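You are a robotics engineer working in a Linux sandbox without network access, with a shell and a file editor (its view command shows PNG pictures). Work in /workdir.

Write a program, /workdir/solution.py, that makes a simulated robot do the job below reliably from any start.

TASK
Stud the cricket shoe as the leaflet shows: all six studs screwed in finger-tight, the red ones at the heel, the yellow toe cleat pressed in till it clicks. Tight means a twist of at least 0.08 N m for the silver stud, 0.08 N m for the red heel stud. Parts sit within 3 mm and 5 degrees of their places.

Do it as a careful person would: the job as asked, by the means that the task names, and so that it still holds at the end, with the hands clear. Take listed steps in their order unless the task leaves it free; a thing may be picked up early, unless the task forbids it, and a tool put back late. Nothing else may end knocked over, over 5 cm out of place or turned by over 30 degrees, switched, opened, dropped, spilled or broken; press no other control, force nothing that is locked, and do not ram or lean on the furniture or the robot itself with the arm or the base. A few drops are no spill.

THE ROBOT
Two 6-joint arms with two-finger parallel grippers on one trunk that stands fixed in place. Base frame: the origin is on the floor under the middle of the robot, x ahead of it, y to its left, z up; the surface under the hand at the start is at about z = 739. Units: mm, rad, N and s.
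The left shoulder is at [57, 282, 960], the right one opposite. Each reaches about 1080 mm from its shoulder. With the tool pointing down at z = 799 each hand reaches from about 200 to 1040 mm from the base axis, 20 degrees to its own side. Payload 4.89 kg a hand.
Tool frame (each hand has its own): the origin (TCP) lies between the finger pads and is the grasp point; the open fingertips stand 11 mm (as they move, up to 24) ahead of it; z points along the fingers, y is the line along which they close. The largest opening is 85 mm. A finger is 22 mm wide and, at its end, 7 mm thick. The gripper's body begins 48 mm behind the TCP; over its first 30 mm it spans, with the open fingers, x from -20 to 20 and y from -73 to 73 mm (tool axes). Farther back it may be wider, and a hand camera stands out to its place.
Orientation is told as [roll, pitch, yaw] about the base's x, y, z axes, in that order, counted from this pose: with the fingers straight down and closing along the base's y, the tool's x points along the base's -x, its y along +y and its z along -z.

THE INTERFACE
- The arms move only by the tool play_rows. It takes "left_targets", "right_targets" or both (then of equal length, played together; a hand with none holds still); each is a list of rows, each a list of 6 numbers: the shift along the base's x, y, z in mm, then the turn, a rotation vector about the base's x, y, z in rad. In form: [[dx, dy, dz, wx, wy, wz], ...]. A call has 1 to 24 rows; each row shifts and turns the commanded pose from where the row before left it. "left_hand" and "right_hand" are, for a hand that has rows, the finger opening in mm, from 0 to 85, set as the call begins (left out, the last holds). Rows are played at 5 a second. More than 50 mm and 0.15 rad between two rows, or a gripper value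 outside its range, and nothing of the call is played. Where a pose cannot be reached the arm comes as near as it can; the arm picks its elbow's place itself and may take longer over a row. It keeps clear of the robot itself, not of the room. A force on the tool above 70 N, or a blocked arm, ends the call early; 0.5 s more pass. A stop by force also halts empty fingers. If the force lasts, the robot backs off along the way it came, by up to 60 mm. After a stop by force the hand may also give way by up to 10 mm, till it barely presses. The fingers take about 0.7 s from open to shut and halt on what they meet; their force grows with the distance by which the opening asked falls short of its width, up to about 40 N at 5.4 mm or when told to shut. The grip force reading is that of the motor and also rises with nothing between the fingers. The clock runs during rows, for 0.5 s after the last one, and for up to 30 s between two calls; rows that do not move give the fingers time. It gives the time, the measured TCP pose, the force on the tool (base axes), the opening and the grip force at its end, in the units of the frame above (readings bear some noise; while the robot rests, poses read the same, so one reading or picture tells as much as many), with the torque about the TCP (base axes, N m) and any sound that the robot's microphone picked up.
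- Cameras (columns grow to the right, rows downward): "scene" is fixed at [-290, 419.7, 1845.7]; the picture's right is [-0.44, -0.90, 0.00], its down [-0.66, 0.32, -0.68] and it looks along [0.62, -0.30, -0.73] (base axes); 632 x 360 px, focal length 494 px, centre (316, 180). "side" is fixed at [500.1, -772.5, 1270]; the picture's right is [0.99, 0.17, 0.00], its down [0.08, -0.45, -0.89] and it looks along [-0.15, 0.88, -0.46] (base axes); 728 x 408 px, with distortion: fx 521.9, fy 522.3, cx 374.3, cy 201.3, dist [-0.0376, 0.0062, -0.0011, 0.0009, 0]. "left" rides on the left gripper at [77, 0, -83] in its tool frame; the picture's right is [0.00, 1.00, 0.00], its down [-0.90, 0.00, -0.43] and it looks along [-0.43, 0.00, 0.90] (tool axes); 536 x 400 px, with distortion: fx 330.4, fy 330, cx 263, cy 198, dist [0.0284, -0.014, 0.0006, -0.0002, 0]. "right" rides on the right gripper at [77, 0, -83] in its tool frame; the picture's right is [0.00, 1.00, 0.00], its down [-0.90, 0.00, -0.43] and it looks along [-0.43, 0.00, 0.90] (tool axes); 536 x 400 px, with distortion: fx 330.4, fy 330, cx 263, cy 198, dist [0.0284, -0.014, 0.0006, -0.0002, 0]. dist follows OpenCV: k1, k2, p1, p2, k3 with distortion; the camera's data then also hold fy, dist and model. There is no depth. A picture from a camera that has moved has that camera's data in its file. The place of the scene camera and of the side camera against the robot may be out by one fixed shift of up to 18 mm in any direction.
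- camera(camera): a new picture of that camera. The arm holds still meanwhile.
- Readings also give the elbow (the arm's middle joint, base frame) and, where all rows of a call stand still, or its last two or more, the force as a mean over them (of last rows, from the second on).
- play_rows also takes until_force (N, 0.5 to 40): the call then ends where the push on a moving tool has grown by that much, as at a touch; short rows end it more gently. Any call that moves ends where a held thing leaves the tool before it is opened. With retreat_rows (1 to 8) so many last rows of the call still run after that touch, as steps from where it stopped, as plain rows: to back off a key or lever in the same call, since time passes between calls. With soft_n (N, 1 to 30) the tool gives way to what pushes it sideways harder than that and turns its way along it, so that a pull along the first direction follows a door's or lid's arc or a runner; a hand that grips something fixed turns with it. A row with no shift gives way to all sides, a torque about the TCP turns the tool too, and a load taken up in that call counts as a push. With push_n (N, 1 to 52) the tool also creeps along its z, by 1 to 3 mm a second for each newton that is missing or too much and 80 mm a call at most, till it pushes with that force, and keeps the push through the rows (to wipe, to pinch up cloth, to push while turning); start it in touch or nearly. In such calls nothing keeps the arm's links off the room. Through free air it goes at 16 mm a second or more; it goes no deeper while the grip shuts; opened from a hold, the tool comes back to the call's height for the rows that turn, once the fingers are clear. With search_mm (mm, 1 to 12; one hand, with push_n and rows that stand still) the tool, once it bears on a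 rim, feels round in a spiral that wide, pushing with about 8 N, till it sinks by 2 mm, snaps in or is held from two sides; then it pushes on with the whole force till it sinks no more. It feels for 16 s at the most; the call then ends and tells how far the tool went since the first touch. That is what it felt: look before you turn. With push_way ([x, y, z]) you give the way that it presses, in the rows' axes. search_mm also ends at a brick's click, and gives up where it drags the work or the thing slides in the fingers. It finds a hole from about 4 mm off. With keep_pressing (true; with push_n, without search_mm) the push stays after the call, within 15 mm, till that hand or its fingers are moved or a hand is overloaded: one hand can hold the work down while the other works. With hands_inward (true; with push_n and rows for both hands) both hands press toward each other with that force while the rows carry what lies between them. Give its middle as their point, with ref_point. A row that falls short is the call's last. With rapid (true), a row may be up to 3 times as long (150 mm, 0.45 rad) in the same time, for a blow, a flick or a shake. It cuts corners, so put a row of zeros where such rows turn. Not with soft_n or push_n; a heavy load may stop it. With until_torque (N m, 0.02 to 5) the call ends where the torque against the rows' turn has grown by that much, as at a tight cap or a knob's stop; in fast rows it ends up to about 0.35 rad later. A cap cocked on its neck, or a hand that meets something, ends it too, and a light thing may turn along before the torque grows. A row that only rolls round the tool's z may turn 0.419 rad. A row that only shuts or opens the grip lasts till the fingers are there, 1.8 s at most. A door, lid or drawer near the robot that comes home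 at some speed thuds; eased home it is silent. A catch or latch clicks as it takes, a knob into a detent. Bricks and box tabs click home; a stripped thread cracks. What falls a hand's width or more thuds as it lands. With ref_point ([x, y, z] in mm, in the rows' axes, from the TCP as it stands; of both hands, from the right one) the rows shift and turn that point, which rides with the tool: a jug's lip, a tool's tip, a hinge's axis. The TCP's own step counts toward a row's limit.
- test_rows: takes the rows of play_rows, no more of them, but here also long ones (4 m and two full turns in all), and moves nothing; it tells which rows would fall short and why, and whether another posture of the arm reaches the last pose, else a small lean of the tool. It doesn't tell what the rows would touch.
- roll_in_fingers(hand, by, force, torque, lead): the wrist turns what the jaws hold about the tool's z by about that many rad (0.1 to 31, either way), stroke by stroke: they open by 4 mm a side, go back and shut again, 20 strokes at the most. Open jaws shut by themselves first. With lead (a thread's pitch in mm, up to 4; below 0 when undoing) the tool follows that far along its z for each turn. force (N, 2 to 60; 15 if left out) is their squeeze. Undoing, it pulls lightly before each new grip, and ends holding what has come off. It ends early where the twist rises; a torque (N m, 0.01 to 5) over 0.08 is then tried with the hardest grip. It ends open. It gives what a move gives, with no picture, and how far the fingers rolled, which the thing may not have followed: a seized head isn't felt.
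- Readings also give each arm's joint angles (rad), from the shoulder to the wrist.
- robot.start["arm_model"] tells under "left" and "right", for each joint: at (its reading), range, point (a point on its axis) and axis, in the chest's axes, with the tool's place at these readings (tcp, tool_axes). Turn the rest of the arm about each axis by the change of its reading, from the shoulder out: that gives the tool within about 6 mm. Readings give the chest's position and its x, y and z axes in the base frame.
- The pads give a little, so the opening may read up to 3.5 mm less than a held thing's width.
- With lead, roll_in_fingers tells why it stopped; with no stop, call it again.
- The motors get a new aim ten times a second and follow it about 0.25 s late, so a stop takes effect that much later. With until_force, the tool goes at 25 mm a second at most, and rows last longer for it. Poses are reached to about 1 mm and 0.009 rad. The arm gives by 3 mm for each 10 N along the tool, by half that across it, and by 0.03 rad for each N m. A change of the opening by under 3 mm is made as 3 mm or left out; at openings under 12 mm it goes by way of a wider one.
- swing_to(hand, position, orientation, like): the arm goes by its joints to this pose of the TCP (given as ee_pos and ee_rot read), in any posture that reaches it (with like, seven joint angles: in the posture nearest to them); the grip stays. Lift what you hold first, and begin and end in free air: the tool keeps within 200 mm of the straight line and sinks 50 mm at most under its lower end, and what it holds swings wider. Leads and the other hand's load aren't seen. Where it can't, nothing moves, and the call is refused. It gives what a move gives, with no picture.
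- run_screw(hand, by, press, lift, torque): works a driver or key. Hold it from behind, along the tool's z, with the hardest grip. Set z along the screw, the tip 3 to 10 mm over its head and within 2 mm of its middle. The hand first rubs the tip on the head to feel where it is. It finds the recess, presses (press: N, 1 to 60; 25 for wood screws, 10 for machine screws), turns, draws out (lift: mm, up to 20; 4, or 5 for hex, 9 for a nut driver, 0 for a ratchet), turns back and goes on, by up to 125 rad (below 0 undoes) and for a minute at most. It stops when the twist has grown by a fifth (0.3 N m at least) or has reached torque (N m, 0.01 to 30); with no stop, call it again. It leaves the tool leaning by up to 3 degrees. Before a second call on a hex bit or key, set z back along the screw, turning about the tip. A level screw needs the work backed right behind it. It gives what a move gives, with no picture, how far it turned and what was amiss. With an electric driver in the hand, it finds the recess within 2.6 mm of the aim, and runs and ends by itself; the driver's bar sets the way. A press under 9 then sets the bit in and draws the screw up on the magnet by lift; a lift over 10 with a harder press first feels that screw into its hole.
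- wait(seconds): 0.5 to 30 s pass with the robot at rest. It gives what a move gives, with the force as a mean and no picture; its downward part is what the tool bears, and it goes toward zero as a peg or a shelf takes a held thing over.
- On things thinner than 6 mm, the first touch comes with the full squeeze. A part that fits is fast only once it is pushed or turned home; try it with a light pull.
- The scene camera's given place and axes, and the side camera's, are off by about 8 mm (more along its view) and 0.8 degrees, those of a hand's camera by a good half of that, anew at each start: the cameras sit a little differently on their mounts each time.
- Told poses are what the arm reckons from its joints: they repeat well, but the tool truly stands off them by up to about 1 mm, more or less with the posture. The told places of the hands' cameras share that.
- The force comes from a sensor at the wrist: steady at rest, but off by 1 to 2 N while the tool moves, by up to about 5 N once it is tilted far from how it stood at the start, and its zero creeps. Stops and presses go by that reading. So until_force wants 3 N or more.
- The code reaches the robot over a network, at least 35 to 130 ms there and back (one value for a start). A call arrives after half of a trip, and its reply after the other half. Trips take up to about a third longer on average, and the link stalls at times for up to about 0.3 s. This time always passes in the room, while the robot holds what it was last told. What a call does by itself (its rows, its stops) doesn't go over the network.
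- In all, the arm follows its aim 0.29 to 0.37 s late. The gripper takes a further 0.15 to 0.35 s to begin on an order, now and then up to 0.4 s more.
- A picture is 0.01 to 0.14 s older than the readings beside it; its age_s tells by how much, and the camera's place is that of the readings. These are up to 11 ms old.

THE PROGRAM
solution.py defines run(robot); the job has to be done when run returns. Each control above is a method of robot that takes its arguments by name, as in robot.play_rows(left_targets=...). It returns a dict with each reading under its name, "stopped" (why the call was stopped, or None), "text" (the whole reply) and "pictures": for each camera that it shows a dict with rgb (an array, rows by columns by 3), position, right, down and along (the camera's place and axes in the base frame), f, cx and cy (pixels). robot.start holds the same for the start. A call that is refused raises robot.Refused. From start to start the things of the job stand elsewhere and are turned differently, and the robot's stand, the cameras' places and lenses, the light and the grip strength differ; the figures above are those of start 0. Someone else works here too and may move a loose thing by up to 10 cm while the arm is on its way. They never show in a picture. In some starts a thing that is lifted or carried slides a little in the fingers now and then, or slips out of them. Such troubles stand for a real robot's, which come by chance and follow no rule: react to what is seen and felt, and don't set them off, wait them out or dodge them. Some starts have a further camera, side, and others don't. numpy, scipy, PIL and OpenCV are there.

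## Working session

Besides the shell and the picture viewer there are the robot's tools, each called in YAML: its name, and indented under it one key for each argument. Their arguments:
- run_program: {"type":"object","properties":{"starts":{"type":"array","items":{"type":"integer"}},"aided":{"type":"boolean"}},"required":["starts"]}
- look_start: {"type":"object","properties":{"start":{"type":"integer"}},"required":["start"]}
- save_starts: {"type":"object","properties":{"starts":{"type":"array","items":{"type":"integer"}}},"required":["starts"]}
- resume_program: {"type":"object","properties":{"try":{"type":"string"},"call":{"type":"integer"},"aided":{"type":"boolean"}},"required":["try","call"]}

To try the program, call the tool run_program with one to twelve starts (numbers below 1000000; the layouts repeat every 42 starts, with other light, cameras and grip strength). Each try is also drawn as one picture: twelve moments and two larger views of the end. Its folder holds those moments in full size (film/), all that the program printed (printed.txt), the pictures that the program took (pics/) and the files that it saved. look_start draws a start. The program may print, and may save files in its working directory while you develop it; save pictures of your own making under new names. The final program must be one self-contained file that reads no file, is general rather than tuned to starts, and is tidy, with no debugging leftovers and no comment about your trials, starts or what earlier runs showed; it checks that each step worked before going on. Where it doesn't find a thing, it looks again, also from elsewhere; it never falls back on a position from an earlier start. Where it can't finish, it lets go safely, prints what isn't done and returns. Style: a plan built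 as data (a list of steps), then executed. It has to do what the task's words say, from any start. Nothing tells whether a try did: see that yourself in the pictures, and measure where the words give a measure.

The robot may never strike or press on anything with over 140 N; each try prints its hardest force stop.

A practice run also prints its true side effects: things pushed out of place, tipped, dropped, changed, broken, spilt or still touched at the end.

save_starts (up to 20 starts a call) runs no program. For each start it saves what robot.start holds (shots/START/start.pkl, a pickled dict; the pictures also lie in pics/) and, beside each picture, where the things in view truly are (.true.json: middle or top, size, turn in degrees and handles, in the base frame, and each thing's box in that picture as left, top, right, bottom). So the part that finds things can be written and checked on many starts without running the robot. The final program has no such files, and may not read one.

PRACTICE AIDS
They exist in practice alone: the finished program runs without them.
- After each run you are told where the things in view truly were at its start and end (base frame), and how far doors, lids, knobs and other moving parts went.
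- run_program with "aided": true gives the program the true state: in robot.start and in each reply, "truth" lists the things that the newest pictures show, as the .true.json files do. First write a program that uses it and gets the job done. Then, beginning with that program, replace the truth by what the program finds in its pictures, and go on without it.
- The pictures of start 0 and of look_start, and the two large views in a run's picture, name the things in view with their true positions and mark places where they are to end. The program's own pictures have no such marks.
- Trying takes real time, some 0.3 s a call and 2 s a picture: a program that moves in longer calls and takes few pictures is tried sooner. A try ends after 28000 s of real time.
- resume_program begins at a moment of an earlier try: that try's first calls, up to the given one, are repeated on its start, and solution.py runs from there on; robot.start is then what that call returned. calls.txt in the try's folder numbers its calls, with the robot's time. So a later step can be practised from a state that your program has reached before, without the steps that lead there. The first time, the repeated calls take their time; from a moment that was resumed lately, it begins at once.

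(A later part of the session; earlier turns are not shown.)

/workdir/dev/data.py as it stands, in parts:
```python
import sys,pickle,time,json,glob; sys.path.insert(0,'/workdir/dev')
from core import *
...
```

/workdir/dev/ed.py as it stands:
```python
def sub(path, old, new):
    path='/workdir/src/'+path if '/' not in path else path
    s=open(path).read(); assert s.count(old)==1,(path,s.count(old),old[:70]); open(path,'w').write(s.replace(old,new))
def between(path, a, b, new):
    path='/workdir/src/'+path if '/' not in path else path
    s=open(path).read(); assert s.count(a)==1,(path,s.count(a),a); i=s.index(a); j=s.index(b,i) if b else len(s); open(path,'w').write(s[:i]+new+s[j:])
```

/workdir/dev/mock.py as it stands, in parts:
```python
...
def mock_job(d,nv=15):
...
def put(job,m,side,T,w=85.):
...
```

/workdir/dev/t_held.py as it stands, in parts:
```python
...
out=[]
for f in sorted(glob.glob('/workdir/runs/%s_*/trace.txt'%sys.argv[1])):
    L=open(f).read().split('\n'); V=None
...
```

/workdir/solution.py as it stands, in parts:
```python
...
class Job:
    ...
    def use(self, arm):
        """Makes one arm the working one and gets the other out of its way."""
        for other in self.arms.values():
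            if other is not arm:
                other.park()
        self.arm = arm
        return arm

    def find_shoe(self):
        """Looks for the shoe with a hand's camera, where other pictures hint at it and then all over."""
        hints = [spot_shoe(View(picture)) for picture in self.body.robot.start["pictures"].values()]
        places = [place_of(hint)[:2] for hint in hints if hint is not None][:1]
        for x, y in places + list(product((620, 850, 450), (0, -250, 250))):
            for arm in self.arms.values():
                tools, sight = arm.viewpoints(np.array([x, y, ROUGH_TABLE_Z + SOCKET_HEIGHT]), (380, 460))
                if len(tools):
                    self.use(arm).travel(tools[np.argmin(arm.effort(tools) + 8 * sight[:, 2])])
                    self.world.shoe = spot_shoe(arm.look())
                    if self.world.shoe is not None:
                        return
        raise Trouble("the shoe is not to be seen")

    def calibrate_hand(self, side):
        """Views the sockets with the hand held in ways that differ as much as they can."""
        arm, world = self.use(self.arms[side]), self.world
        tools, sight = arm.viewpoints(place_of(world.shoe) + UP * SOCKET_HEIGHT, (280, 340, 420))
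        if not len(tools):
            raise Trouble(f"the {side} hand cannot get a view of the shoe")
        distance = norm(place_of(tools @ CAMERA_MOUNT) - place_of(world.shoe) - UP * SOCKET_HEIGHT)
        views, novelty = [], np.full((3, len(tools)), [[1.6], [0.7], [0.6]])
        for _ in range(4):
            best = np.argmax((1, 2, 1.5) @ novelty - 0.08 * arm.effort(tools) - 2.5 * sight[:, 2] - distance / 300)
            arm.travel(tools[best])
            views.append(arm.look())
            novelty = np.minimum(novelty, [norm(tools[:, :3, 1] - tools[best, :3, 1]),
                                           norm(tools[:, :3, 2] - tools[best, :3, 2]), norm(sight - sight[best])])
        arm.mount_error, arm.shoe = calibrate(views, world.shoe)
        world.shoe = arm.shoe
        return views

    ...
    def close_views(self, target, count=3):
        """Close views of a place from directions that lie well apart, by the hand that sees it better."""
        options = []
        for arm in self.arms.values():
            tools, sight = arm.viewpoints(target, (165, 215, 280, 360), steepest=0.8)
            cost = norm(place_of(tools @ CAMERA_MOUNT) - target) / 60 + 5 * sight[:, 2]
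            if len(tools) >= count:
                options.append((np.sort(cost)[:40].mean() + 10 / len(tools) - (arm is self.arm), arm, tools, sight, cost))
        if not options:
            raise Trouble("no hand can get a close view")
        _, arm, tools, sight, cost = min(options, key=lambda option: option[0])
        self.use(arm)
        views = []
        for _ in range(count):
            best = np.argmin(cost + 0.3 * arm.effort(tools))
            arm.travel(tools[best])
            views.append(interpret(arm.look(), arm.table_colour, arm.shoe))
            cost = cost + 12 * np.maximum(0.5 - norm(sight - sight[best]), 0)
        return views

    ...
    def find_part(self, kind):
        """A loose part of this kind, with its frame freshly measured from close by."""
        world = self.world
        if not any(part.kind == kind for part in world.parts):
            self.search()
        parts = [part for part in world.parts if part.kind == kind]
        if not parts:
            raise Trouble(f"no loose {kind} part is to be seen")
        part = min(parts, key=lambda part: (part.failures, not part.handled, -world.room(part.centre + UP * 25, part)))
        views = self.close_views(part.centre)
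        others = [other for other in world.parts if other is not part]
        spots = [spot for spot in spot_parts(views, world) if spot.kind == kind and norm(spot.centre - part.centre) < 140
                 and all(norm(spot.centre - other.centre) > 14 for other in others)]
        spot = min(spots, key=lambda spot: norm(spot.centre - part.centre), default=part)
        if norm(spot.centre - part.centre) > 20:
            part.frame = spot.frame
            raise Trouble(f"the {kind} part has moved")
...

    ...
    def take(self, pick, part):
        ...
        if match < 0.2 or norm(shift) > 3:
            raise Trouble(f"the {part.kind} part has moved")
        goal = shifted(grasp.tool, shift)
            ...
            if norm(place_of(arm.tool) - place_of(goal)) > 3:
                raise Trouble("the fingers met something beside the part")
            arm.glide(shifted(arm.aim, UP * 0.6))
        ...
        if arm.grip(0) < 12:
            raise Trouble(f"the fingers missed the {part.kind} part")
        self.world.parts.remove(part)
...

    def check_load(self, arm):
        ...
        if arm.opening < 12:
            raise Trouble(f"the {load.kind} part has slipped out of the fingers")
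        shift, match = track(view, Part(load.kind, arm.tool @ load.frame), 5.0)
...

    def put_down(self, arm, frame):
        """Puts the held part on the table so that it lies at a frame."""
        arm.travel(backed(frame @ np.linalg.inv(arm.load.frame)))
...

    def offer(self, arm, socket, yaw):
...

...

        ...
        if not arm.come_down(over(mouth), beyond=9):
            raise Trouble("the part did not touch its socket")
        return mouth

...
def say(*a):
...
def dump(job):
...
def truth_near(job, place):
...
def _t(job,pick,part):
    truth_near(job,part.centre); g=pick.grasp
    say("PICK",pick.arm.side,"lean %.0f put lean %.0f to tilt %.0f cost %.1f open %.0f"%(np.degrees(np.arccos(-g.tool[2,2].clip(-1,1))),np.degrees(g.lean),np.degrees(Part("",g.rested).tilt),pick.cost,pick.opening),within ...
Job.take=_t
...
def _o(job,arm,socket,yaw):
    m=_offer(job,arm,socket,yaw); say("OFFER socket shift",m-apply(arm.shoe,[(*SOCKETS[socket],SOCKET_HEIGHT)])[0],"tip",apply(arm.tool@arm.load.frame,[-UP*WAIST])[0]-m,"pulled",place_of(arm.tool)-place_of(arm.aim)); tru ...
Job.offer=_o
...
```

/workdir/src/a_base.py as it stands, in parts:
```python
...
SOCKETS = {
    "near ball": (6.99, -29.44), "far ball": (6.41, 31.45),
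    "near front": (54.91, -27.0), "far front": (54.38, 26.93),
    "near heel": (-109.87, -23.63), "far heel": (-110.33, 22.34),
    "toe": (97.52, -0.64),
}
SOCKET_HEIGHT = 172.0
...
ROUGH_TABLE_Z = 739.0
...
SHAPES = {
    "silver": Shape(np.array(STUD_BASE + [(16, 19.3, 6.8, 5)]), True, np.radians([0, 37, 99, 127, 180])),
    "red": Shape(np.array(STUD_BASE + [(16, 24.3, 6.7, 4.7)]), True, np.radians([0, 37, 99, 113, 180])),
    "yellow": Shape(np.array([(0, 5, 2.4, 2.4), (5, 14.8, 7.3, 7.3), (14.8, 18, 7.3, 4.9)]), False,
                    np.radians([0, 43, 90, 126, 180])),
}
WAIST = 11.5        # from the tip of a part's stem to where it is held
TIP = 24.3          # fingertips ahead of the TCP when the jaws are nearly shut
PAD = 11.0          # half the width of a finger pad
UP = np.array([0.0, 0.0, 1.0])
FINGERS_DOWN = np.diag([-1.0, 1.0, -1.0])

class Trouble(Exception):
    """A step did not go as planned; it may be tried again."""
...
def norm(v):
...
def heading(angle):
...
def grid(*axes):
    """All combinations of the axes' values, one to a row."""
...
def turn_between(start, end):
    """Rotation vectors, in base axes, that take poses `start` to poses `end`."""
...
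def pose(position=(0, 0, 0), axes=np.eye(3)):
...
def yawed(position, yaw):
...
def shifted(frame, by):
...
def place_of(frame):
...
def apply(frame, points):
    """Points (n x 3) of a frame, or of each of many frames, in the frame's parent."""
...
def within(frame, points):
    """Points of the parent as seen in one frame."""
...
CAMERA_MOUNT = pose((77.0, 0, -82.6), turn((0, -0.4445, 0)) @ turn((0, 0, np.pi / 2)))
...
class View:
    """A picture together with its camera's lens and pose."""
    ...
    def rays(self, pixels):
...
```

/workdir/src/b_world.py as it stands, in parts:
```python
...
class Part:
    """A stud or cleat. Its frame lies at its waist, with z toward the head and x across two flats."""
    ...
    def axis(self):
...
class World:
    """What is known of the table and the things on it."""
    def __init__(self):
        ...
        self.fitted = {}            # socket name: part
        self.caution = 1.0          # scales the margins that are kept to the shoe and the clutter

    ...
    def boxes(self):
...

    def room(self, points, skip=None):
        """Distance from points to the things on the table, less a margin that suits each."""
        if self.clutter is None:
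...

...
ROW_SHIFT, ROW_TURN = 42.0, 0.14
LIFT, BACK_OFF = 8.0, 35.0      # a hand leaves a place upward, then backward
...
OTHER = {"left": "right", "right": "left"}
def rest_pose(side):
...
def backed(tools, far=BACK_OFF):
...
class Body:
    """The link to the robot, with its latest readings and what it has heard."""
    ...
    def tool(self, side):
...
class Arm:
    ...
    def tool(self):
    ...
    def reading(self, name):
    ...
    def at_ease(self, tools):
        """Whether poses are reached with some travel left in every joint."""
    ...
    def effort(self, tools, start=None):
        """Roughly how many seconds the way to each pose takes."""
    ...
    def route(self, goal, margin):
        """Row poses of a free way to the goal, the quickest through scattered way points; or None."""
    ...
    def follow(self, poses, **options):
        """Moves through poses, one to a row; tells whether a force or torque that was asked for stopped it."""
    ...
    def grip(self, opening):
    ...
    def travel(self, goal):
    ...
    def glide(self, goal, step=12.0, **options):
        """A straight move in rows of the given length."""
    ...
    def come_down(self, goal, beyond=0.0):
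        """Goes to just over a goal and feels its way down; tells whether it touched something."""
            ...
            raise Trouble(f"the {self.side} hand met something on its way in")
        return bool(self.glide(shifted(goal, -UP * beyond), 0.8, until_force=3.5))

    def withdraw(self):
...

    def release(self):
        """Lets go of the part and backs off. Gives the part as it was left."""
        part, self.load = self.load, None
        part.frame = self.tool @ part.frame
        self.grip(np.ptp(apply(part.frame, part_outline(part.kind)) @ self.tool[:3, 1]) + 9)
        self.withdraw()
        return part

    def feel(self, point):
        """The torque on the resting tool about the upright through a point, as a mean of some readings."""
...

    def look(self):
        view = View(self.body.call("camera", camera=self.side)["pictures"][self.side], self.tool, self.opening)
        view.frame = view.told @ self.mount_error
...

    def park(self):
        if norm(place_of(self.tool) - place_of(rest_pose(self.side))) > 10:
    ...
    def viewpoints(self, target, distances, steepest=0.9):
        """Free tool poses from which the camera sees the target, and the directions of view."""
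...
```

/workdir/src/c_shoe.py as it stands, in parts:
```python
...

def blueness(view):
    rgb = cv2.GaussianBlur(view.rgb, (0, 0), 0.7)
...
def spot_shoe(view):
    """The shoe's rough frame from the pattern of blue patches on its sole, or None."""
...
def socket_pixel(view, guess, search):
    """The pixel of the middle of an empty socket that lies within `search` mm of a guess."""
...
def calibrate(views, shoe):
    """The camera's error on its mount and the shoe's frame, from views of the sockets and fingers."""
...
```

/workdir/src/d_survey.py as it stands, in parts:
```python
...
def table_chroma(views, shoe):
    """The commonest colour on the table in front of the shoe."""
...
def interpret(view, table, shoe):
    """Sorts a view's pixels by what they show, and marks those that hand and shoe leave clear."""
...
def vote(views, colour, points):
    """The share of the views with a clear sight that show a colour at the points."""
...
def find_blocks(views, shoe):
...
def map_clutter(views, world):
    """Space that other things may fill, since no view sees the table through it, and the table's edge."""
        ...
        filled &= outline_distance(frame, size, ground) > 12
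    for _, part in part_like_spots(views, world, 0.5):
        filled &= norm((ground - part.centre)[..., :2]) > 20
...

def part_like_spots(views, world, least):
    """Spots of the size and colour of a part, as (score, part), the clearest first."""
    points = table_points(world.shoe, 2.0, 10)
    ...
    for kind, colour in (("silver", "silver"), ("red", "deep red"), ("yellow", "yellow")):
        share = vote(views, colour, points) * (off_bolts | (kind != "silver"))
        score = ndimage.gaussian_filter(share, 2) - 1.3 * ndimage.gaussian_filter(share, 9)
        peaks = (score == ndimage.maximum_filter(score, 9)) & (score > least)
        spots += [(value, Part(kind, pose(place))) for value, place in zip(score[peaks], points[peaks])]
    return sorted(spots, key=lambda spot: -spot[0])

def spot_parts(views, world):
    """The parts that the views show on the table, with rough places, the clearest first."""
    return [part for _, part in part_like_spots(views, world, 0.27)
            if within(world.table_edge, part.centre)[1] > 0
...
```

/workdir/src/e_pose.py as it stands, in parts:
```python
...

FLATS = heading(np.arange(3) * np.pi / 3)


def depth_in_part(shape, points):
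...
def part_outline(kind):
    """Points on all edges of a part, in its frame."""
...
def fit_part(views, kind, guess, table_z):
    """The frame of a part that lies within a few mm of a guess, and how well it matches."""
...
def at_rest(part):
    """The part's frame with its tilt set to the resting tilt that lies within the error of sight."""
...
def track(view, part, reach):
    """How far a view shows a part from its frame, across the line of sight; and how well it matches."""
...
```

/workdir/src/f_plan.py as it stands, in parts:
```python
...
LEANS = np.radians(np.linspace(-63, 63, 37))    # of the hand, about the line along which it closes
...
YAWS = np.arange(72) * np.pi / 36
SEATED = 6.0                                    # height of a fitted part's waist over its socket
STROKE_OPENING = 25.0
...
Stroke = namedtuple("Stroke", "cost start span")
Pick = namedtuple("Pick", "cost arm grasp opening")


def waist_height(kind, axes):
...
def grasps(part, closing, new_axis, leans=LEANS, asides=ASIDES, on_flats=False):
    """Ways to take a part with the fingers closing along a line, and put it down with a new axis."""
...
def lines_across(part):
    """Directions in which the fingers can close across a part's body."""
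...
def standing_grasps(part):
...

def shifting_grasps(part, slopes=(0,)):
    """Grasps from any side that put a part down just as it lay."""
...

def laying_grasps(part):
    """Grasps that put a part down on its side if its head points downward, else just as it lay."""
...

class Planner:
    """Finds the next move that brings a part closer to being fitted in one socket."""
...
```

View /tmp/v/a.png

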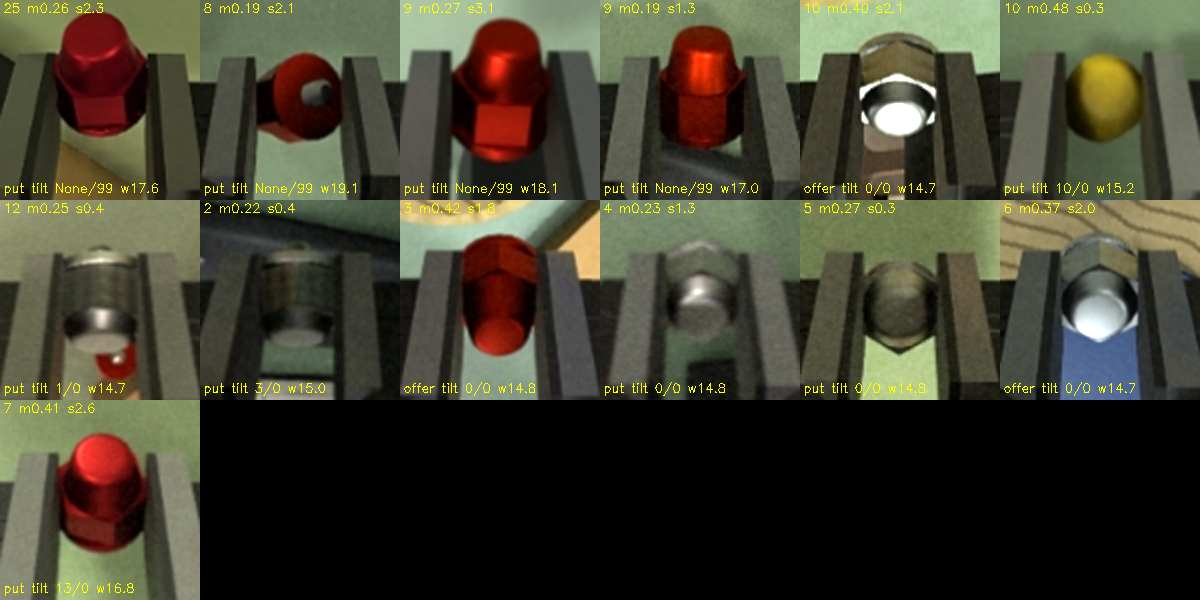

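```bash
cd /workdir && python - <<'E'
import re,glob,numpy as np
R=[]
for f in glob.glob('runs/02[12]_*/trace.txt'):
    L=[l for l in open(f) if ' holds<run' in l]
    g=lambda l:(eval(re.findall(r'\[.*?\]',l)[0])[2],eval(re.findall(r'\[.*?\]',l)[2])[2])
    for a,b in zip(L[::2],L[1::2]): R.append((round(g(b)[0]-g(a)[0],1),round(g(a)[1]-g(b)[1],1)))
print(len(R),sorted(R)[-8:],sorted(r[1] for r in R)[:6],max(r[1] for r in R))
E
cat > src/g_fasten.py <<'E'


# ---------------------------------------------------------------- screwing and pressing

LEAD = 0.8 / (2 * np.pi)    # how far a stud sinks for each rad
THREAD_ANGLE = 12 * np.pi   # a stud is home after about so much
TIGHT = 0.13                # N m: the twist that is asked for, with a margin
SEATING_TWIST = 0.21        # N m: more than the drag of the thread's last stretch
HARDEST_PRESS = 55.0        # N


class Screwing:
    """Turns the held stud, whose stem stands in its socket, clockwise till it is tight."""

    def __init__(self, arm, mouth, span):
        self.arm, self.span = arm, span
        self.mouth = mouth + (place_of(arm.tool @ arm.load.frame) - mouth) * (0.5, 0.5, 0)
        self.start = pose(np.r_[arm.tool[:2, 3], arm.aim[2, 3]] - self.mouth, arm.aim[:3, :3])
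        self.earlier = 0.0      # how far the stud was turned before this stroke

    @property
    def angle(self):
        """How far the hand is turned from the start of its stroke."""
        return (0.3 - turn_between(self.start, self.arm.aim)[2]) % (2 * np.pi) - 0.3

    @property
    def turned(self):
        return self.earlier + self.angle

    @property
    def quick(self):
        """The turn in a row while the thread runs free; less where a leaning hand swings wide."""
        return 0.4 - 0.4 * norm(self.start[:2, 2])

    def turn(self, by, step, **options):
        angles = self.angle + np.linspace(0, by, int(abs(by) / step) + 2)[1:]
        sunk = LEAD * np.clip(self.earlier + angles, self.turned, THREAD_ANGLE + 2)
        return self.arm.follow(yawed(self.mouth - np.outer(sunk, UP), -angles) @ self.start,
                               rapid=step > ROW_TURN, **options)

    def shut(self):
        if self.arm.grip(0) < EMPTY:
            raise Trouble("the stud is gone from its socket")

    def reach_back(self):
        """Lets go, turns back by whole flats and takes hold again."""
        back = (self.angle + 0.05) // (np.pi / 3) * np.pi / 3
        self.arm.grip(STROKE_OPENING)
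        self.turn(-back, self.quick)
        self.earlier += back
        self.shut()

    def holds(self):
        """Tries with a light pull whether the thread has taken."""
        arm, aim = self.arm, self.arm.aim
        arm.follow([aim] * 2)
        force, height = arm.reading("mean force")[2], arm.tool[2, 3]
        arm.follow([shifted(aim, UP * lift) for lift in (1, 2, 3, 4, 4, 4, 4)])
        pull, rise = force - arm.reading("mean force")[2], arm.tool[2, 3] - height
        arm.glide(aim, 1.5)
        return pull > 3.5 and rise < 1.3

    def is_tight(self):
        """Gives the stud a last nudge and lets go; tells whether that took away enough of a twist."""
        arm = self.arm
        self.turn(0.03, 0.05)
        held = arm.feel(self.mouth)
        arm.grip(STROKE_OPENING)
        twist = held - arm.feel(self.mouth)
        say("TWIST", round(twist, 2), "after", round(self.turned, 2))
        return twist > (TIGHT if self.turned > THREAD_ANGLE + 0.15 else SEATING_TWIST)

    def begin(self):
        """Starts the thread; where it doesn't take, turns back and bears down a little more."""
        for _ in range(3):
            self.turn(min(self.span, 2 * np.pi / 3), 0.12, until_torque=0.2)
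            if self.holds():
                return
            self.turn(-self.angle, 0.12)
            self.start = shifted(self.start, -0.6 * UP)
        raise Trouble("the stud's thread did not take")

    def finish(self):
        self.shut()
        while self.turned < 1.5 * THREAD_ANGLE:
            if self.angle > self.span - 0.04:
                self.reach_back()
            free = THREAD_ANGLE - 1.0 - self.turned
            by, step = (free, self.quick) if free > 0.1 else (np.inf, 0.04)
            if self.turn(min(self.span - self.angle, by), step, until_torque=0.15):
                if self.is_tight():
                    return self.arm.release()
                self.shut()
        raise Trouble("the stud does not get tight")


class Pressing:
    """Presses the held cleat, whose stem stands in its socket, home."""

    def __init__(self, arm, mouth):
        self.arm, self.mouth = arm, mouth
        arm.body.sounds = ""

    @property
    def clicked(self):
        return any(sound in self.arm.body.sounds for sound in ("snap", "click"))

    def begin(self):
        """Pushes the stem in as far as it goes easily, and lets go."""
        arm, aim = self.arm, self.arm.aim
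        arm.glide(shifted(aim, -2 * UP), 1.0)
        sunk = WAIST - (place_of(arm.tool @ arm.load.frame) - self.mouth)[2]
        arm.glide(shifted(aim, UP), 1.0)
        if sunk < 1.5 and not self.clicked:
            raise Trouble("the cleat's stem is not in its socket")
        arm.release()

    def finish(self):
        """Pushes straight down on the cleat with the shut fingertips, harder and harder till it clicks."""
        arm, axes = self.arm, self.arm.aim[:3, :3]
        lowest = axes @ (PAD * np.clip(-10 * axes[2, 0], -1, 1), 0, TIP)
        touch = pose(self.mouth + UP * (SHAPES["yellow"].pieces[-1, 1] - WAIST + SEATED) - lowest, axes)
        arm.grip(0)
        arm.travel(backed(touch))
        free = arm.reading("force")
        arm.come_down(touch, beyond=3)
        for _ in range(20):
            push = arm.reading("force") - free
            arm.glide(shifted(arm.aim, push * (0.15, 0.15, 0) - 2.5 * UP), 1.0)
            if self.clicked and push[2] > 8 or push[2] > HARDEST_PRESS - 8:
                break
        arm.glide(shifted(touch, UP), 2.5)
        arm.withdraw()
        arm.grip(STROKE_OPENING)
        if not self.clicked:
            raise Trouble("the cleat did not click")
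E
cat > src/h_job.py <<'E'


# ---------------------------------------------------------------- the job

# Overviews of the table: what to look at and from where, in the shoe's frame.
OVERVIEWS = {
    "left": [((0, -140, 10), (0, -220, 430)), ((-240, -130, 10), (-240, -150, 430)),
             ((-220, -110, 10), (-520, -110, 410))],
    "right": [((200, -90, 10), (480, -90, 410)), ((230, -90, 10), (230, -110, 430)),
              ((20, -130, 10), (40, -300, 420))],
}


class Job:
    def __init__(self, robot):
        self.body, self.world = Body(robot), World()
        self.arms = {side: Arm(self.body, self.world, side) for side in ("left", "right")}
        self.arm = self.arms["left"]    # the working arm
        self.overviews = {}             # arm: its views of the table as it was at first
        self.pick = None                # how the part in the hand was taken
        self.fastening = None           # the Screwing or Pressing of the part that was set in last
        self.is_part_lost = False

    def use(self, arm):
        """Makes one arm the working one and gets the other out of its way."""
        self.arms[OTHER[arm.side]].park()
        self.arm = arm
        return arm

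    # Looking.

    def find_shoe(self):
        """Looks for the shoe with a hand's camera, where other pictures hint at it and then all over."""
        hints = [spot_shoe(View(picture)) for picture in self.body.robot.start["pictures"].values()]
        places = [place_of(hint)[:2] for hint in hints if hint is not None][:1]
        for (x, y), arm in product(places + list(product((620, 850, 450), (0, -250, 250))), self.arms.values()):
            tools, sight = arm.viewpoints(np.array([x, y, ROUGH_TABLE_Z + SOCKET_HEIGHT]), (380, 460))
            if len(tools):
                self.world.shoe = spot_shoe(self.use(arm).look_from(tools, arm.effort(tools) + 8 * sight[:, 2])[1])
                if self.world.shoe is not None:
                    return
        raise Trouble("the shoe is not to be seen")

    def calibrate_hand(self, arm):
        """Views the sockets with the hand held in ways that differ as much as they can."""
        sole = place_of(self.world.shoe) + UP * SOCKET_HEIGHT
        tools, sight = arm.viewpoints(sole, (280, 340, 420))
        cost = 2.5 * sight[:, 2] + norm(place_of(tools @ CAMERA_MOUNT) - sole) / 300
        views, novelty = [], np.full((3, len(tools)), [[1.6], [0.7], [0.6]])
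        for _ in range(4):
            best, view = arm.look_from(tools, cost + 0.08 * arm.effort(tools) - (1, 2, 1.5) @ novelty)
            views.append(view)
            novelty = np.minimum(novelty, [norm(way - way[best]) for way in (tools[:, :3, 1], tools[:, :3, 2], sight)])
        arm.mount_error, arm.shoe = calibrate(views, self.world.shoe)
        self.world.shoe = arm.shoe
        return views

    def survey(self, side):
        """Calibrates a hand's camera and takes overviews of that hand's half of the table."""
        arm = self.use(self.arms[side])
        views = self.calibrate_hand(arm)
        for spot, eye in apply(arm.shoe, OVERVIEWS[side]):
            tools, _ = arm.viewpoints(spot, (420, 470, 530))
            if len(tools):
                cost = norm(place_of(tools @ CAMERA_MOUNT) - eye) / 80 - np.abs(tools[:, :3, 1] @ arm.shoe[:3, 0])
                views.append(arm.look_from(tools, cost + 0.1 * arm.effort(tools))[1])
        arm.table_colour = table_chroma(views, arm.shoe)
        self.overviews[arm] = [interpret(view, arm.table_colour, arm.shoe) for view in views]

    def map_table(self):
        world, views = self.world, sum(self.overviews.values(), [])
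        world.blocks = find_blocks(views, world.shoe)
        world.clutter, world.table_edge = map_clutter(views, world)
        world.parts = spot_parts(views, world)

    def search(self):
        """Takes the overviews again, and notes the parts in them that are not known yet."""
        world, views = self.world, []
        for arm in (self.arm, self.arms[OTHER[self.arm.side]]):
            self.use(arm).park()
            arm.grip(WIDEST_OPENING)
            for earlier in self.overviews[arm]:
                arm.travel(earlier.tool)
                views.append(interpret(arm.look(), arm.table_colour, arm.shoe))
        for spot in spot_newcomers(views, sum(self.overviews.values(), []), world) + spot_parts(views, world):
            if not world.knows(spot):
                spot.failures = sum(norm(place - spot.centre) < 20 for place in world.empty_places)
                world.parts.append(spot)
        self.is_part_lost = False

    def close_views(self, target, count=3):
        """Close views of a place from directions that lie well apart, by the hand that sees it better."""
        options = []
        for arm in self.arms.values():
            tools, sight = arm.viewpoints(target, (165, 215, 280, 360), steepest=0.8)
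            cost = norm(place_of(tools @ CAMERA_MOUNT) - target) / 60 + 5 * sight[:, 2]
            if len(tools) >= count:
                options.append((np.sort(cost)[:40].mean() + 10 / len(tools) - (arm is self.arm), arm, tools, sight, cost))
        if not options:
            raise Trouble("no hand can get a close view")
        _, arm, tools, sight, cost = min(options, key=lambda option: option[0])
        views = []
        for _ in range(count):
            best, view = self.use(arm).look_from(tools, cost + 0.3 * arm.effort(tools))
            views.append(interpret(view, arm.table_colour, arm.shoe))
            cost = cost + 12 * np.maximum(0.5 - norm(sight - sight[best]), 0)
        return views

    def choose_part(self, kind):
        world = self.world
        if self.is_part_lost or all(part.kind != kind for part in world.parts):
            self.search()
        parts = [part for part in world.parts if part.kind == kind]
        if not parts:
            raise Trouble(f"no loose {kind} part is to be seen")
        return min(parts, key=lambda part: (part.failures, not part.handled, -world.room(part.centre + UP * 25, part)))

    def measure(self, part):
        """Finds from close by how a loose part lies."""
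        world, views = self.world, self.close_views(part.centre)
        spots = [spot for spot in spot_parts(views, world)
                 if spot.kind == part.kind and norm(spot.centre - part.centre) < 140 and not world.knows(spot, part)]
        spot = min(spots, key=lambda spot: norm(spot.centre - part.centre), default=part)
        is_near = norm(spot.centre - part.centre) < 20
        frame, match = fit_part(views, part.kind, (spot if is_near else part).centre, world.table_z)
        if match > LEAST_MATCH:
            part.frame = at_rest(Part(part.kind, frame))
            return
        world.empty_places.append(part.centre)
        world.parts.remove(part)
        if not is_near:
            world.parts.append(spot)
        raise Trouble(f"no {part.kind} part is where one was seen")

    # Handling a part.

    def take(self, pick, part):
        arm, grasp = self.use(pick.arm), pick.grasp
        arm.grip(pick.opening)
        arm.travel(backed(grasp.tool))
        shift, match = track(arm.look(), part, 4.0)
        if match < LEAST_TRACK or norm(shift) > 3:
            raise Trouble(f"the {part.kind} part has moved")
        goal = shifted(grasp.tool, shift)
        if arm.come_down(goal):
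            if norm(place_of(arm.tool) - place_of(goal)) > 3:
                raise Trouble("the fingers met something beside the part")
            arm.glide(shifted(arm.aim, UP * 0.6))
        hold = np.linalg.inv(grasp.carried) @ grasp.rested
        hold[:3:2, 3] = within(arm.tool, part.centre + shift)[::2]
        if arm.grip(0) < EMPTY:
            raise Trouble(f"the fingers missed the {part.kind} part")
        self.world.parts.remove(part)
        part.frame, part.handled = hold, True
        arm.load, self.pick = part, pick
        arm.withdraw()

    def check_load(self):
        """Looks how the part sits between the fingers, where it may have slid, and gives that view."""
        arm, load = self.arm, self.arm.load
        view = arm.look()
        if arm.opening < EMPTY:
            raise Trouble(f"the {load.kind} part has slipped out of the fingers")
        shift, match = track(view, Part(load.kind, arm.tool @ load.frame), 5.0)
        if match > LEAST_TRACK:
            load.frame = shifted(load.frame, shift @ arm.tool[:3, :3])
        return view

    def put_down(self, frame):
        """Puts the held part on the table so that it lies at a frame."""
        arm = self.arm
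        arm.travel(backed(frame @ np.linalg.inv(arm.load.frame)))
        self.check_load()
        arm.come_down(frame @ np.linalg.inv(arm.load.frame), beyond=5)
        self.world.parts.append(arm.load)
        arm.release()

    def offer(self, socket, yaw):
        """Sets the held part's stem in a socket with a light push. Gives the place of the socket's mouth."""
        arm = self.arm
        mouth, axes = socket_mouth(arm.shoe, socket), turn(UP * yaw) @ self.pick.grasp.carried[:3, :3]

        def over(place):
            return pose(place + UP * WAIST - axes @ arm.load.centre, axes)

        arm.travel(shifted(over(mouth), UP * 22 - 14 * axes[:, 0] * (1, 1, 0)))
        view, free = self.check_load(), arm.reading("force")[2]
        pixel = socket_pixel(view, mouth, 3)
        if pixel is not None:
            eye = place_of(view.frame)
            mouth = eye + view.rays(pixel)[0] * norm(mouth - eye)
        arm.come_down(over(mouth), beyond=7)
        while arm.reading("force")[2] - free < 1.5:
            if arm.aim[2, 3] < over(mouth)[2, 3] - 9:
                raise Trouble("the part did not touch its socket")
            arm.glide(shifted(arm.aim, -0.7 * UP))
        return mouth

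    def free_hand(self):
        """Gets the working hand into free air, and a loose part that it still holds onto the table."""
        arm = self.arm
        if arm.load in self.world.fitted.values():
            arm.release()
        if arm.opening < EMPTY:
            self.is_part_lost |= arm.load is not None
            arm.load = None
        if arm.is_down:
            arm.withdraw()
        if arm.opening < EMPTY:
            arm.grip(STROKE_OPENING)
        if arm.load:
            self.put_down(resting_place(self.world, self.pick, place_of(arm.tool)))

    def pick_for_fitting(self, planner, part):
        """Takes a part with a hold that suits its socket, after as many moves on the table as that needs."""
        for _ in range(5):
            self.measure(part)
            pick = planner.fitting_pick(part, part.frame)
            if pick:
                return self.take(pick, part)
            move = planner.standing_move(part, part.frame) or planner.laying_move(part) or planner.clearing_move(part)
            if not move:
                raise Trouble(f"no hand can get at the {part.kind} part")
            self.take(move.pick, part)
            self.put_down(move.frame)
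        raise Trouble(f"the {part.kind} part will not stand")

    # Fitting a part.

    def set_in(self, kind, socket):
        self.free_hand()
        planner, part = Planner(self.world, list(self.arms.values()), socket, kind), self.choose_part(kind)
        try:
            self.pick_for_fitting(planner, part)
            stroke = planner.strokes[self.arm, self.pick.grasp.lean]
            mouth = self.offer(socket, stroke.start)
            self.fastening = Screwing(self.arm, mouth, stroke.span) if SHAPES[kind].threaded else Pressing(self.arm, mouth)
            self.fastening.begin()
        except Trouble:
            part.failures += 1
            raise
        self.world.fitted[socket] = part

    def fasten(self):
        self.fastening.finish()

    def inspect(self, socket):
        """Looks whether the part sits right down on its socket."""
        part, view = self.world.fitted[socket], self.arm.look()
        for _ in range(3):
            seated = pose(socket_mouth(self.arm.shoe, socket) + UP * SEATED, part.frame[:3, :3])
            shift, match = track(view, Part(part.kind, seated), 5.0)
            if match > LEAST_TRACK and norm(shift) < 2:
                return
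            view = self.close_views(place_of(seated) + UP * 10, 2)[-1]
        raise Trouble(f"the {part.kind} part is not seen in its place")

    def clear_hands(self):
        self.free_hand()
        self.use(self.arm).park()
E
cat > src/z_run.py <<'E'


# ---------------------------------------------------------------- the plan

Step = namedtuple("Step", "what action arguments tries")
LEAFLET = [("silver", "far ball"), ("silver", "far front"), ("silver", "near ball"), ("silver", "near front"),
           ("red", "far heel"), ("red", "near heel"), ("yellow", "toe")]


def build_plan():
    plan = [Step("find the shoe", Job.find_shoe, (), 2),
            Step("survey with the left hand", Job.survey, ("left",), 4),
            Step("survey with the right hand", Job.survey, ("right",), 4),
            Step("map the table", Job.map_table, (), 1)]
    for kind, socket in LEAFLET:
        thing, fasten = ("stud", "tighten") if SHAPES[kind].threaded else ("cleat", "press home")
        plan += [Step(f"set a {kind} {thing} in the {socket} socket", Job.set_in, (kind, socket), 16),
                 Step(f"{fasten} the {socket} {thing}", Job.fasten, (), 3),
                 Step(f"inspect the {socket} {thing}", Job.inspect, (socket,), 2)]
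    return plan + [Step("clear the hands", Job.clear_hands, (), 4)]


def attempt(job, step):
    for _ in range(step.tries):
        try:
            step.action(job, *step.arguments)
            return True
        except Trouble as trouble:
            print(f"Trying to {step.what}: {trouble}.")
    return False


def run(robot):
    job, (*work, finish) = Job(robot), build_plan()
    while work and attempt(job, work[0]):
        work.pop(0)
    undone = work if attempt(job, finish) else work + [finish]
    print("Not done: " + "; ".join(step.what for step in undone) if undone else "The shoe is studded.")
E
python - <<'E'
import sys; sys.path.insert(0,'/workdir/dev')
from ed import *
sub('a_base.py','''UP = np.array([0.0, 0.0, 1.0])
''','''WIDEST_OPENING = 85.0
EMPTY = 12.0        # jaws that shut further than this hold no part
UP = np.array([0.0, 0.0, 1.0])
''')
sub('c_shoe.py','''def blueness(view):''','''def socket_mouth(shoe, socket):
    return apply(shoe, [(*SOCKETS[socket], SOCKET_HEIGHT)])[0]


def blueness(view):''')
sub('b_world.py','''        self.caution = 1.0 ''','''        self.empty_places = []      # where a part seemed to be and a close look showed none
        self.caution = 1.0 ''')
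sub('b_world.py','''    def room(self, points, skip=None):
        """Distance from points''','''    def knows(self, spot, skip=None):
        """Whether a spot in the pictures is one of the known loose parts."""
        return any(part is not skip and norm(part.centre - spot.centre) < 14 for part in self.parts)

    def room(self, points, skip=None):
        """Distance from points''')
between('b_world.py','    def release(self):','    def feel','''    def release(self):
        """Lets go of the part, notes where it was left, and backs off."""
        part = self.load
        self.grip(np.ptp(apply(part.frame, part_outline(part.kind))[:, 1]) + 9)
        self.load, part.frame = None, self.tool @ part.frame
        self.withdraw()

''')
sub('b_world.py','''    def park(self):''','''    def look_from(self, tools, cost):
        """Looks from one of the poses that cost least; gives its index and the view."""
        if not len(tools):
            raise Trouble(f"the {self.side} hand has nowhere to look from")
        best = np.argmin(cost + self.random.uniform(0, 0.15, len(tools)))
        self.travel(tools[best])
        return best, self.look()

    def park(self):''')
sub('b_world.py','return bool(self.glide(shifted(goal, -UP * beyond), 0.8, until_force=3.5))','return self.glide(shifted(goal, -UP * beyond), 0.8, until_force=3.5)')
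sub('e_pose.py','''FLATS = heading(np.arange(3) * np.pi / 3)
''','''FLATS = heading(np.arange(3) * np.pi / 3)
LEAST_MATCH, LEAST_TRACK = 0.24, 0.19   # scores of fit_part and of track below which no part is there
''')
sub('d_survey.py','''def part_like_spots(views, world, least):
    """Spots of the size and colour of a part, as (score, part), the clearest first."""''','''def part_like_spots(views, world, least, earlier=None):
    """Spots of the size and colour of a part, but for those in earlier views, the clearest first."""''')
sub('d_survey.py','''        share = vote(views, colour, points) * (off_bolts | (kind != "silver"))
''','''        share = vote(views, colour, points) * (off_bolts | (kind != "silver"))
        if earlier:
            share = np.maximum(share - vote(earlier, colour, points), 0)
''')
sub('d_survey.py','    return sorted(spots, key=lambda spot: -spot[0])','    return [part for _, part in sorted(spots, key=lambda spot: -spot[0])]')
sub('d_survey.py','for _, part in part_like_spots(views, world, 0.5):','for part in part_like_spots(views, world, 0.5):')
sub('d_survey.py','return [part for _, part in part_like_spots(views, world, 0.27)','return [part for part in part_like_spots(views, world, 0.3)')
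open('/workdir/src/d_survey.py','a').write('''

def spot_newcomers(views, earlier, world):
    """Parts that the earlier views do not show, also where they lie close to other things."""
    return [part for part in part_like_spots(views, world, 0.2, earlier)
            if within(world.table_edge, part.centre)[1] > 0]
''')
between('f_plan.py','class Planner:',None,'''def longest_stroke(arm, seat, lean, threaded):
    """The longest turn, in whole flats of a stud, that a leaning hand can make around a socket."""
    tools = yawed(seat, YAWS) @ pose(axes=turn((0, lean, 0)) @ FINGERS_DOWN) @ pose(UP * (1 - TIP))
    good = arm.at_ease(tools) & arm.at_ease(shifted(tools, UP * 35))
    good[good] = arm.room(tools[good], STROKE_OPENING, fingertips=False) > 4
    runs = np.cumprod([np.roll(good, k) for k in range(len(good))], axis=0).sum(axis=0)
    free = (runs.max() - 1) * YAWS[1]
    span = (runs.max() - 1) // 12 * np.pi / 3 if threaded else 0.0
    if free < (1.04 if threaded else 0.5):
        return Stroke(np.inf, 0, 0)
    return Stroke(30 * abs(lean) + (8 / span if threaded else 2 / free), YAWS[runs.argmax()] - (free - span) / 2, span)


def cramp(arm, tools, opening, skip):
    """A cost for lack of room on the way in to each pose; infinite where there is none."""
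    room = np.where(arm.at_ease(tools) & arm.at_ease(backed(tools)), 20.0, -1)
    for poses in (tools, backed(tools, 0), backed(tools, BACK_OFF / 2), backed(tools)):
        good = room > 0
        room[good] = np.minimum(room[good], arm.room(poses[good], opening, skip))
    return np.where(room > 0, 30 / (np.abs(room) + 3), np.inf)


def open_ground(world, near, skip=None):
    """Free spots on the table that lie apart; first those with room around them and near a place."""
    spots = apply(world.shoe, grid(range(-300, 301, 15), range(-240, -79, 15), [0]))
    room, inward = world.room(spots + UP * 10, skip), within(world.table_edge, spots)[:, 1]
    cost = norm(spots - near) / 12 - np.minimum(room, 55) - 0.4 * np.minimum(inward, 130)
    cost[(room < 24) | (inward < 45)] = np.inf
    while np.isfinite(cost.min()):
        spot = spots[cost.argmin()]
        cost[norm(spots - spot) < 35] = np.inf
        yield spot


def placings(pick, spot, skip=None):
    """Frames on a spot at which the picked part can be left, the best first."""
    frames = yawed(spot, YAWS[::3])
    tools = frames @ pick.grasp.carried
    cost = cramp(pick.arm, tools, pick.grasp.width + 12, skip) + 0.5 * pick.arm.effort(tools, pick.grasp.tool)
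    return frames[np.argsort(cost)[:np.isfinite(cost).sum()]] @ pick.grasp.rested


def resting_place(world, pick, near):
    for spot in open_ground(world, near):
        for frame in placings(pick, spot):
            return frame
    raise Trouble("there is no room to put the part down")


class Planner:
    """Finds the next move that brings a part closer to being fitted in one socket."""

    def __init__(self, world, arms, socket, kind):
        self.world, self.arms = world, arms
        seat = socket_mouth(world.shoe, socket) + UP * SEATED
        strokes = {(arm, lean): longest_stroke(arm, seat, lean, SHAPES[kind].threaded)
                   for arm in arms for lean in LEANS[abs(LEANS) < 0.85]}
        least = min(stroke.cost for stroke in strokes.values())
        self.strokes = {key: stroke for key, stroke in strokes.items() if stroke.cost < least + 9}

    def picks(self, part, options):
        """The grasps that each hand has room for, the best first. Failures shake up the order."""
        result = []
        for arm, gap, width in product(self.arms, (5.0, 2.5), {round(grasp.width) for grasp in options}):
            group = [grasp for grasp in options if round(grasp.width) == width]
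            costs = cramp(arm, np.array([grasp.tool for grasp in group]), width + 2 * gap, part)
            costs += arm.random.uniform(0, 3 * part.failures, len(group)) - gap
            result += [Pick(grasp.cost + cost, arm, grasp, width + 2 * gap)
                       for grasp, cost in zip(group, costs) if np.isfinite(cost)]
        return sorted(result, key=lambda pick: pick.cost)

    def fitting_pick(self, part, frame):
        """The best pick, if any, from which the part, lying at a frame, goes straight into the socket."""
        there, leans = Part(part.kind, frame), {lean for _, lean in self.strokes}
        if there.tilt > 0.8:
            return None
        options = [grasp for line in lines_across(there) for grasp in grasps(there, line, UP, leans, on_flats=True)]
        picks = [pick for pick in self.picks(part, options) if (pick.arm, pick.grasp.lean) in self.strokes]
        return min(picks, key=lambda pick: pick.cost + self.strokes[pick.arm, pick.grasp.lean].cost, default=None)

    def restaging(self, part, picks, useful, tries):
        """A Move with one of the picks that leaves the part at a useful frame; or None."""
        picks = [pick for arm in self.arms for pick in [pick for pick in picks if pick.arm is arm][:5:2]]
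        for spot, pick in product(open_ground(self.world, part.centre, part), sorted(picks, key=lambda pick: pick.cost)):
            for frame in placings(pick, spot, part)[:tries]:
                if useful(part, frame):
                    return Move(pick, frame)
        return None

    def standing_move(self, part, frame):
        """Stands the part, which lies at a frame, where it can be picked for fitting."""
        return self.restaging(part, self.picks(part, standing_grasps(Part(part.kind, frame))), self.fitting_pick, 2)

    def laying_move(self, part):
        """Lays the part where it can be stood up, even if it rolls a little."""
        def roomy(part, frame):
            return all(self.standing_move(part, pose(place_of(frame), turn(yaw * UP) @ frame[:3, :3]))
                       for yaw in (0, -0.3, 0.3))
        return self.restaging(part, self.picks(part, laying_grasps(part)), roomy, 24)

    def clearing_move(self, part):
        """Gets the part out of a tight place, however it lies, with no smaller margins than that takes."""
        walls = [sign * frame[:3, k] for frame, _ in self.world.boxes() for k in (0, 1) for sign in (1, -1)]
        options = shifting_grasps(part, walls)
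        for self.world.caution in (1.0, 0.5, 0.1):
            picks = self.picks(part, options)
            if picks:
                break
        self.world.caution = 1.0
        return self.restaging(part, picks, lambda _, frame: norm(place_of(frame) - part.centre) > 30, 1)
''')
between('f_plan.py','def shifting_grasps','def laying_grasps','''def shifting_grasps(part, further_lines=()):
    """Grasps from any side that put a part down just as it lay."""
    lines = [*heading(YAWS[::3] + np.arctan2(part.axis[1], part.axis[0])), *further_lines]
    return [grasp for line, aside in product(lines, (0, -6.5, 6.5))
            for grasp in grasps(part, line, part.axis, LEANS[::3], [aside])]


''')
sub('f_plan.py','''Pick = namedtuple("Pick", "cost arm grasp opening")
''','''Pick = namedtuple("Pick", "cost arm grasp opening")
Move = namedtuple("Move", "pick frame")
''')
E
cat > dev/run5.py <<'E'

_fit=Job.set_in
def _f(job,kind,socket):
    say("=====",socket,job.body.readings["t"]); return _fit(job,kind,socket)
Job.set_in=_f
_take=Job.take
def _t(job,pick,part):
    truth_near(job,part.centre); g=pick.grasp
    say("PICK",pick.arm.side,"lean %.0f put lean %.0f to tilt %.0f cost %.1f open %.0f"%(np.degrees(np.arccos(-g.tool[2,2].clip(-1,1))),np.degrees(g.lean),np.degrees(Part("",g.rested).tilt),pick.cost,pick.opening),within(job.world.shoe,part.centre)); _take(job,pick,part)
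Job.take=_t
_offer=Job.offer
def _o(job,socket,yaw):
    arm=job.arm; m=_offer(job,socket,yaw); say("OFFER socket shift",m-socket_mouth(arm.shoe,socket),"tip",apply(arm.tool@arm.load.frame,[-UP*WAIST])[0]-m,"pulled",place_of(arm.tool)-place_of(arm.aim)); truth_near(job,m); return m
Job.offer=_o
_init=Job.__init__
def _i(job,robot): _init(job,robot); LOGJOB.append(job)
Job.__init__=_i; LOGJOB=[]
_print=print
def print(*a,**k):
    if "file" in k: return _print(*a,**k)
    say("PRINT",*a); SEEN.append(a)
    if len(SEEN)<5 or not a[0].startswith("Trying"): _print(a[0].replace("Trying to set a ","").replace("; the commanded pose is now the measured one","")[:130])
SEEN=[]
_run=run
def run(robot):
    try: _run(robot)
    finally: dump(LOGJOB[0])
_check=Job.check_load
def _c(job):
    try: return _check(job)
    finally: truth_near(job,place_of(job.arm.tool))
Job.check_load=_c
_search=Job.search
def _s(job):
    say("SEARCH from",within(job.world.shoe,place_of(job.arm.tool))); old=list(job.world.parts); _search(job)
    say("FOUND",[(p.kind,within(job.world.shoe,p.centre).round().tolist()) for p in job.world.parts if p not in old])
Job.search=_s
E
sh dev/build.sh src/z_run.py dev/run5.py; python -m pyflakes solution.py 2>&1 | head
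```

```text
81 [(0.1, 9.0), (0.1, 9.1), (0.1, 9.1), (0.1, 9.1), (0.1, 9.2), (0.1, 9.2), (0.1, 9.3), (2.8, -0.2)] [-0.2, 4.0, 4.6, 4.7, 4.8, 4.8] 9.4
python3.13: No module named pyflakes
```

```bash
cd /workdir/dev && cat > t_carry.py <<'E'
from mock import *
for d in sys.argv[1:]:
    job,m,L,V=mock_job('/workdir/runs/'+d); w=job.world
    for p,s in zip([p for p in w.parts if p.kind=='silver'],('far ball','near front','far heel','near heel')):
        P=Planner(w,list(job.arms.values()),s,'silver'); p.frame=pose(p.centre*(1,1,0)+UP*(w.table_z+11.5)); k=P.fitting_pick(p,p.frame)
        if not k: continue
        a=k.arm; put(job,m,OTHER[a.side],rest_pose(OTHER[a.side])); put(job,m,a.side,backed(k.grasp.tool),15); a.aim=a.tool
        a.load=Part('silver',np.linalg.inv(k.grasp.carried)@k.grasp.rested); w.parts.remove(p)
        axes=turn(UP*P.strokes[a,k.grasp.lean].start)@k.grasp.carried[:3,:3]
        goal=pose(socket_mouth(w.shoe,s)+UP*33-axes@a.load.centre,axes); t=time.time(); way=np.array(a.route(goal,22.) or a.route(goal,10.) or a.route(goal,2.)); t=time.time()-t
        loc=within(w.shoe,place_of(way@a.load.frame)); hi=loc[:,2]>80
        print(s,'t%.1f rows %d high %d top %d'%(t,len(way),hi.sum(),loc[:,2].max()),loc[0].round(),loc[hi][:7:2].round().astype(int).tolist()); a.load=None
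E
OMP_NUM_THREADS=1 python t_carry.py 022_start6 022_start4 021_start25
```

```text
far ball t1.1 rows 29 high 10 top 268 [ -47. -190.   58.] [[-81, -159, 95], [-51, -111, 153], [-21, -63, 211], [10, -16, 269]]
near front t1.0 rows 36 high 9 top 234 [ 199. -174.   55.] [[183, -157, 91], [144, -119, 139], [106, -81, 187], [67, -44, 235]]
far heel t1.7 rows 33 high 10 top 238 [-261. -153.   55.] [[-240, -153, 91], [-196, -110, 140], [-152, -67, 190], [-108, -24, 239]]
far ball t3.2 rows 16 high 10 top 216 [143. -92.  56.] [[126, -136, 97], [117, -95, 157], [107, -55, 217], [82, -33, 214]]
near front t0.7 rows 38 high 11 top 270 [  22. -182.   58.] [[56, -160, 101], [65, -132, 169], [74, -104, 237], [78, -90, 271]]
far heel t0.6 rows 39 high 10 top 238 [  60. -194.   60.] [[38, -153, 95], [-2, -120, 152], [-42, -86, 210], [-62, -70, 238]]
near heel t0.5 rows 32 high 10 top 254 [-255. -137.   55.] [[-193, -142, 93], [-166, -103, 147], [-138, -63, 201], [-110, -24, 255]]
near front t0.5 rows 12 high 9 top 249 [  58. -197.   56.] [[56, -161, 93], [58, -116, 155], [60, -72, 218], [61, -50, 249]]
```

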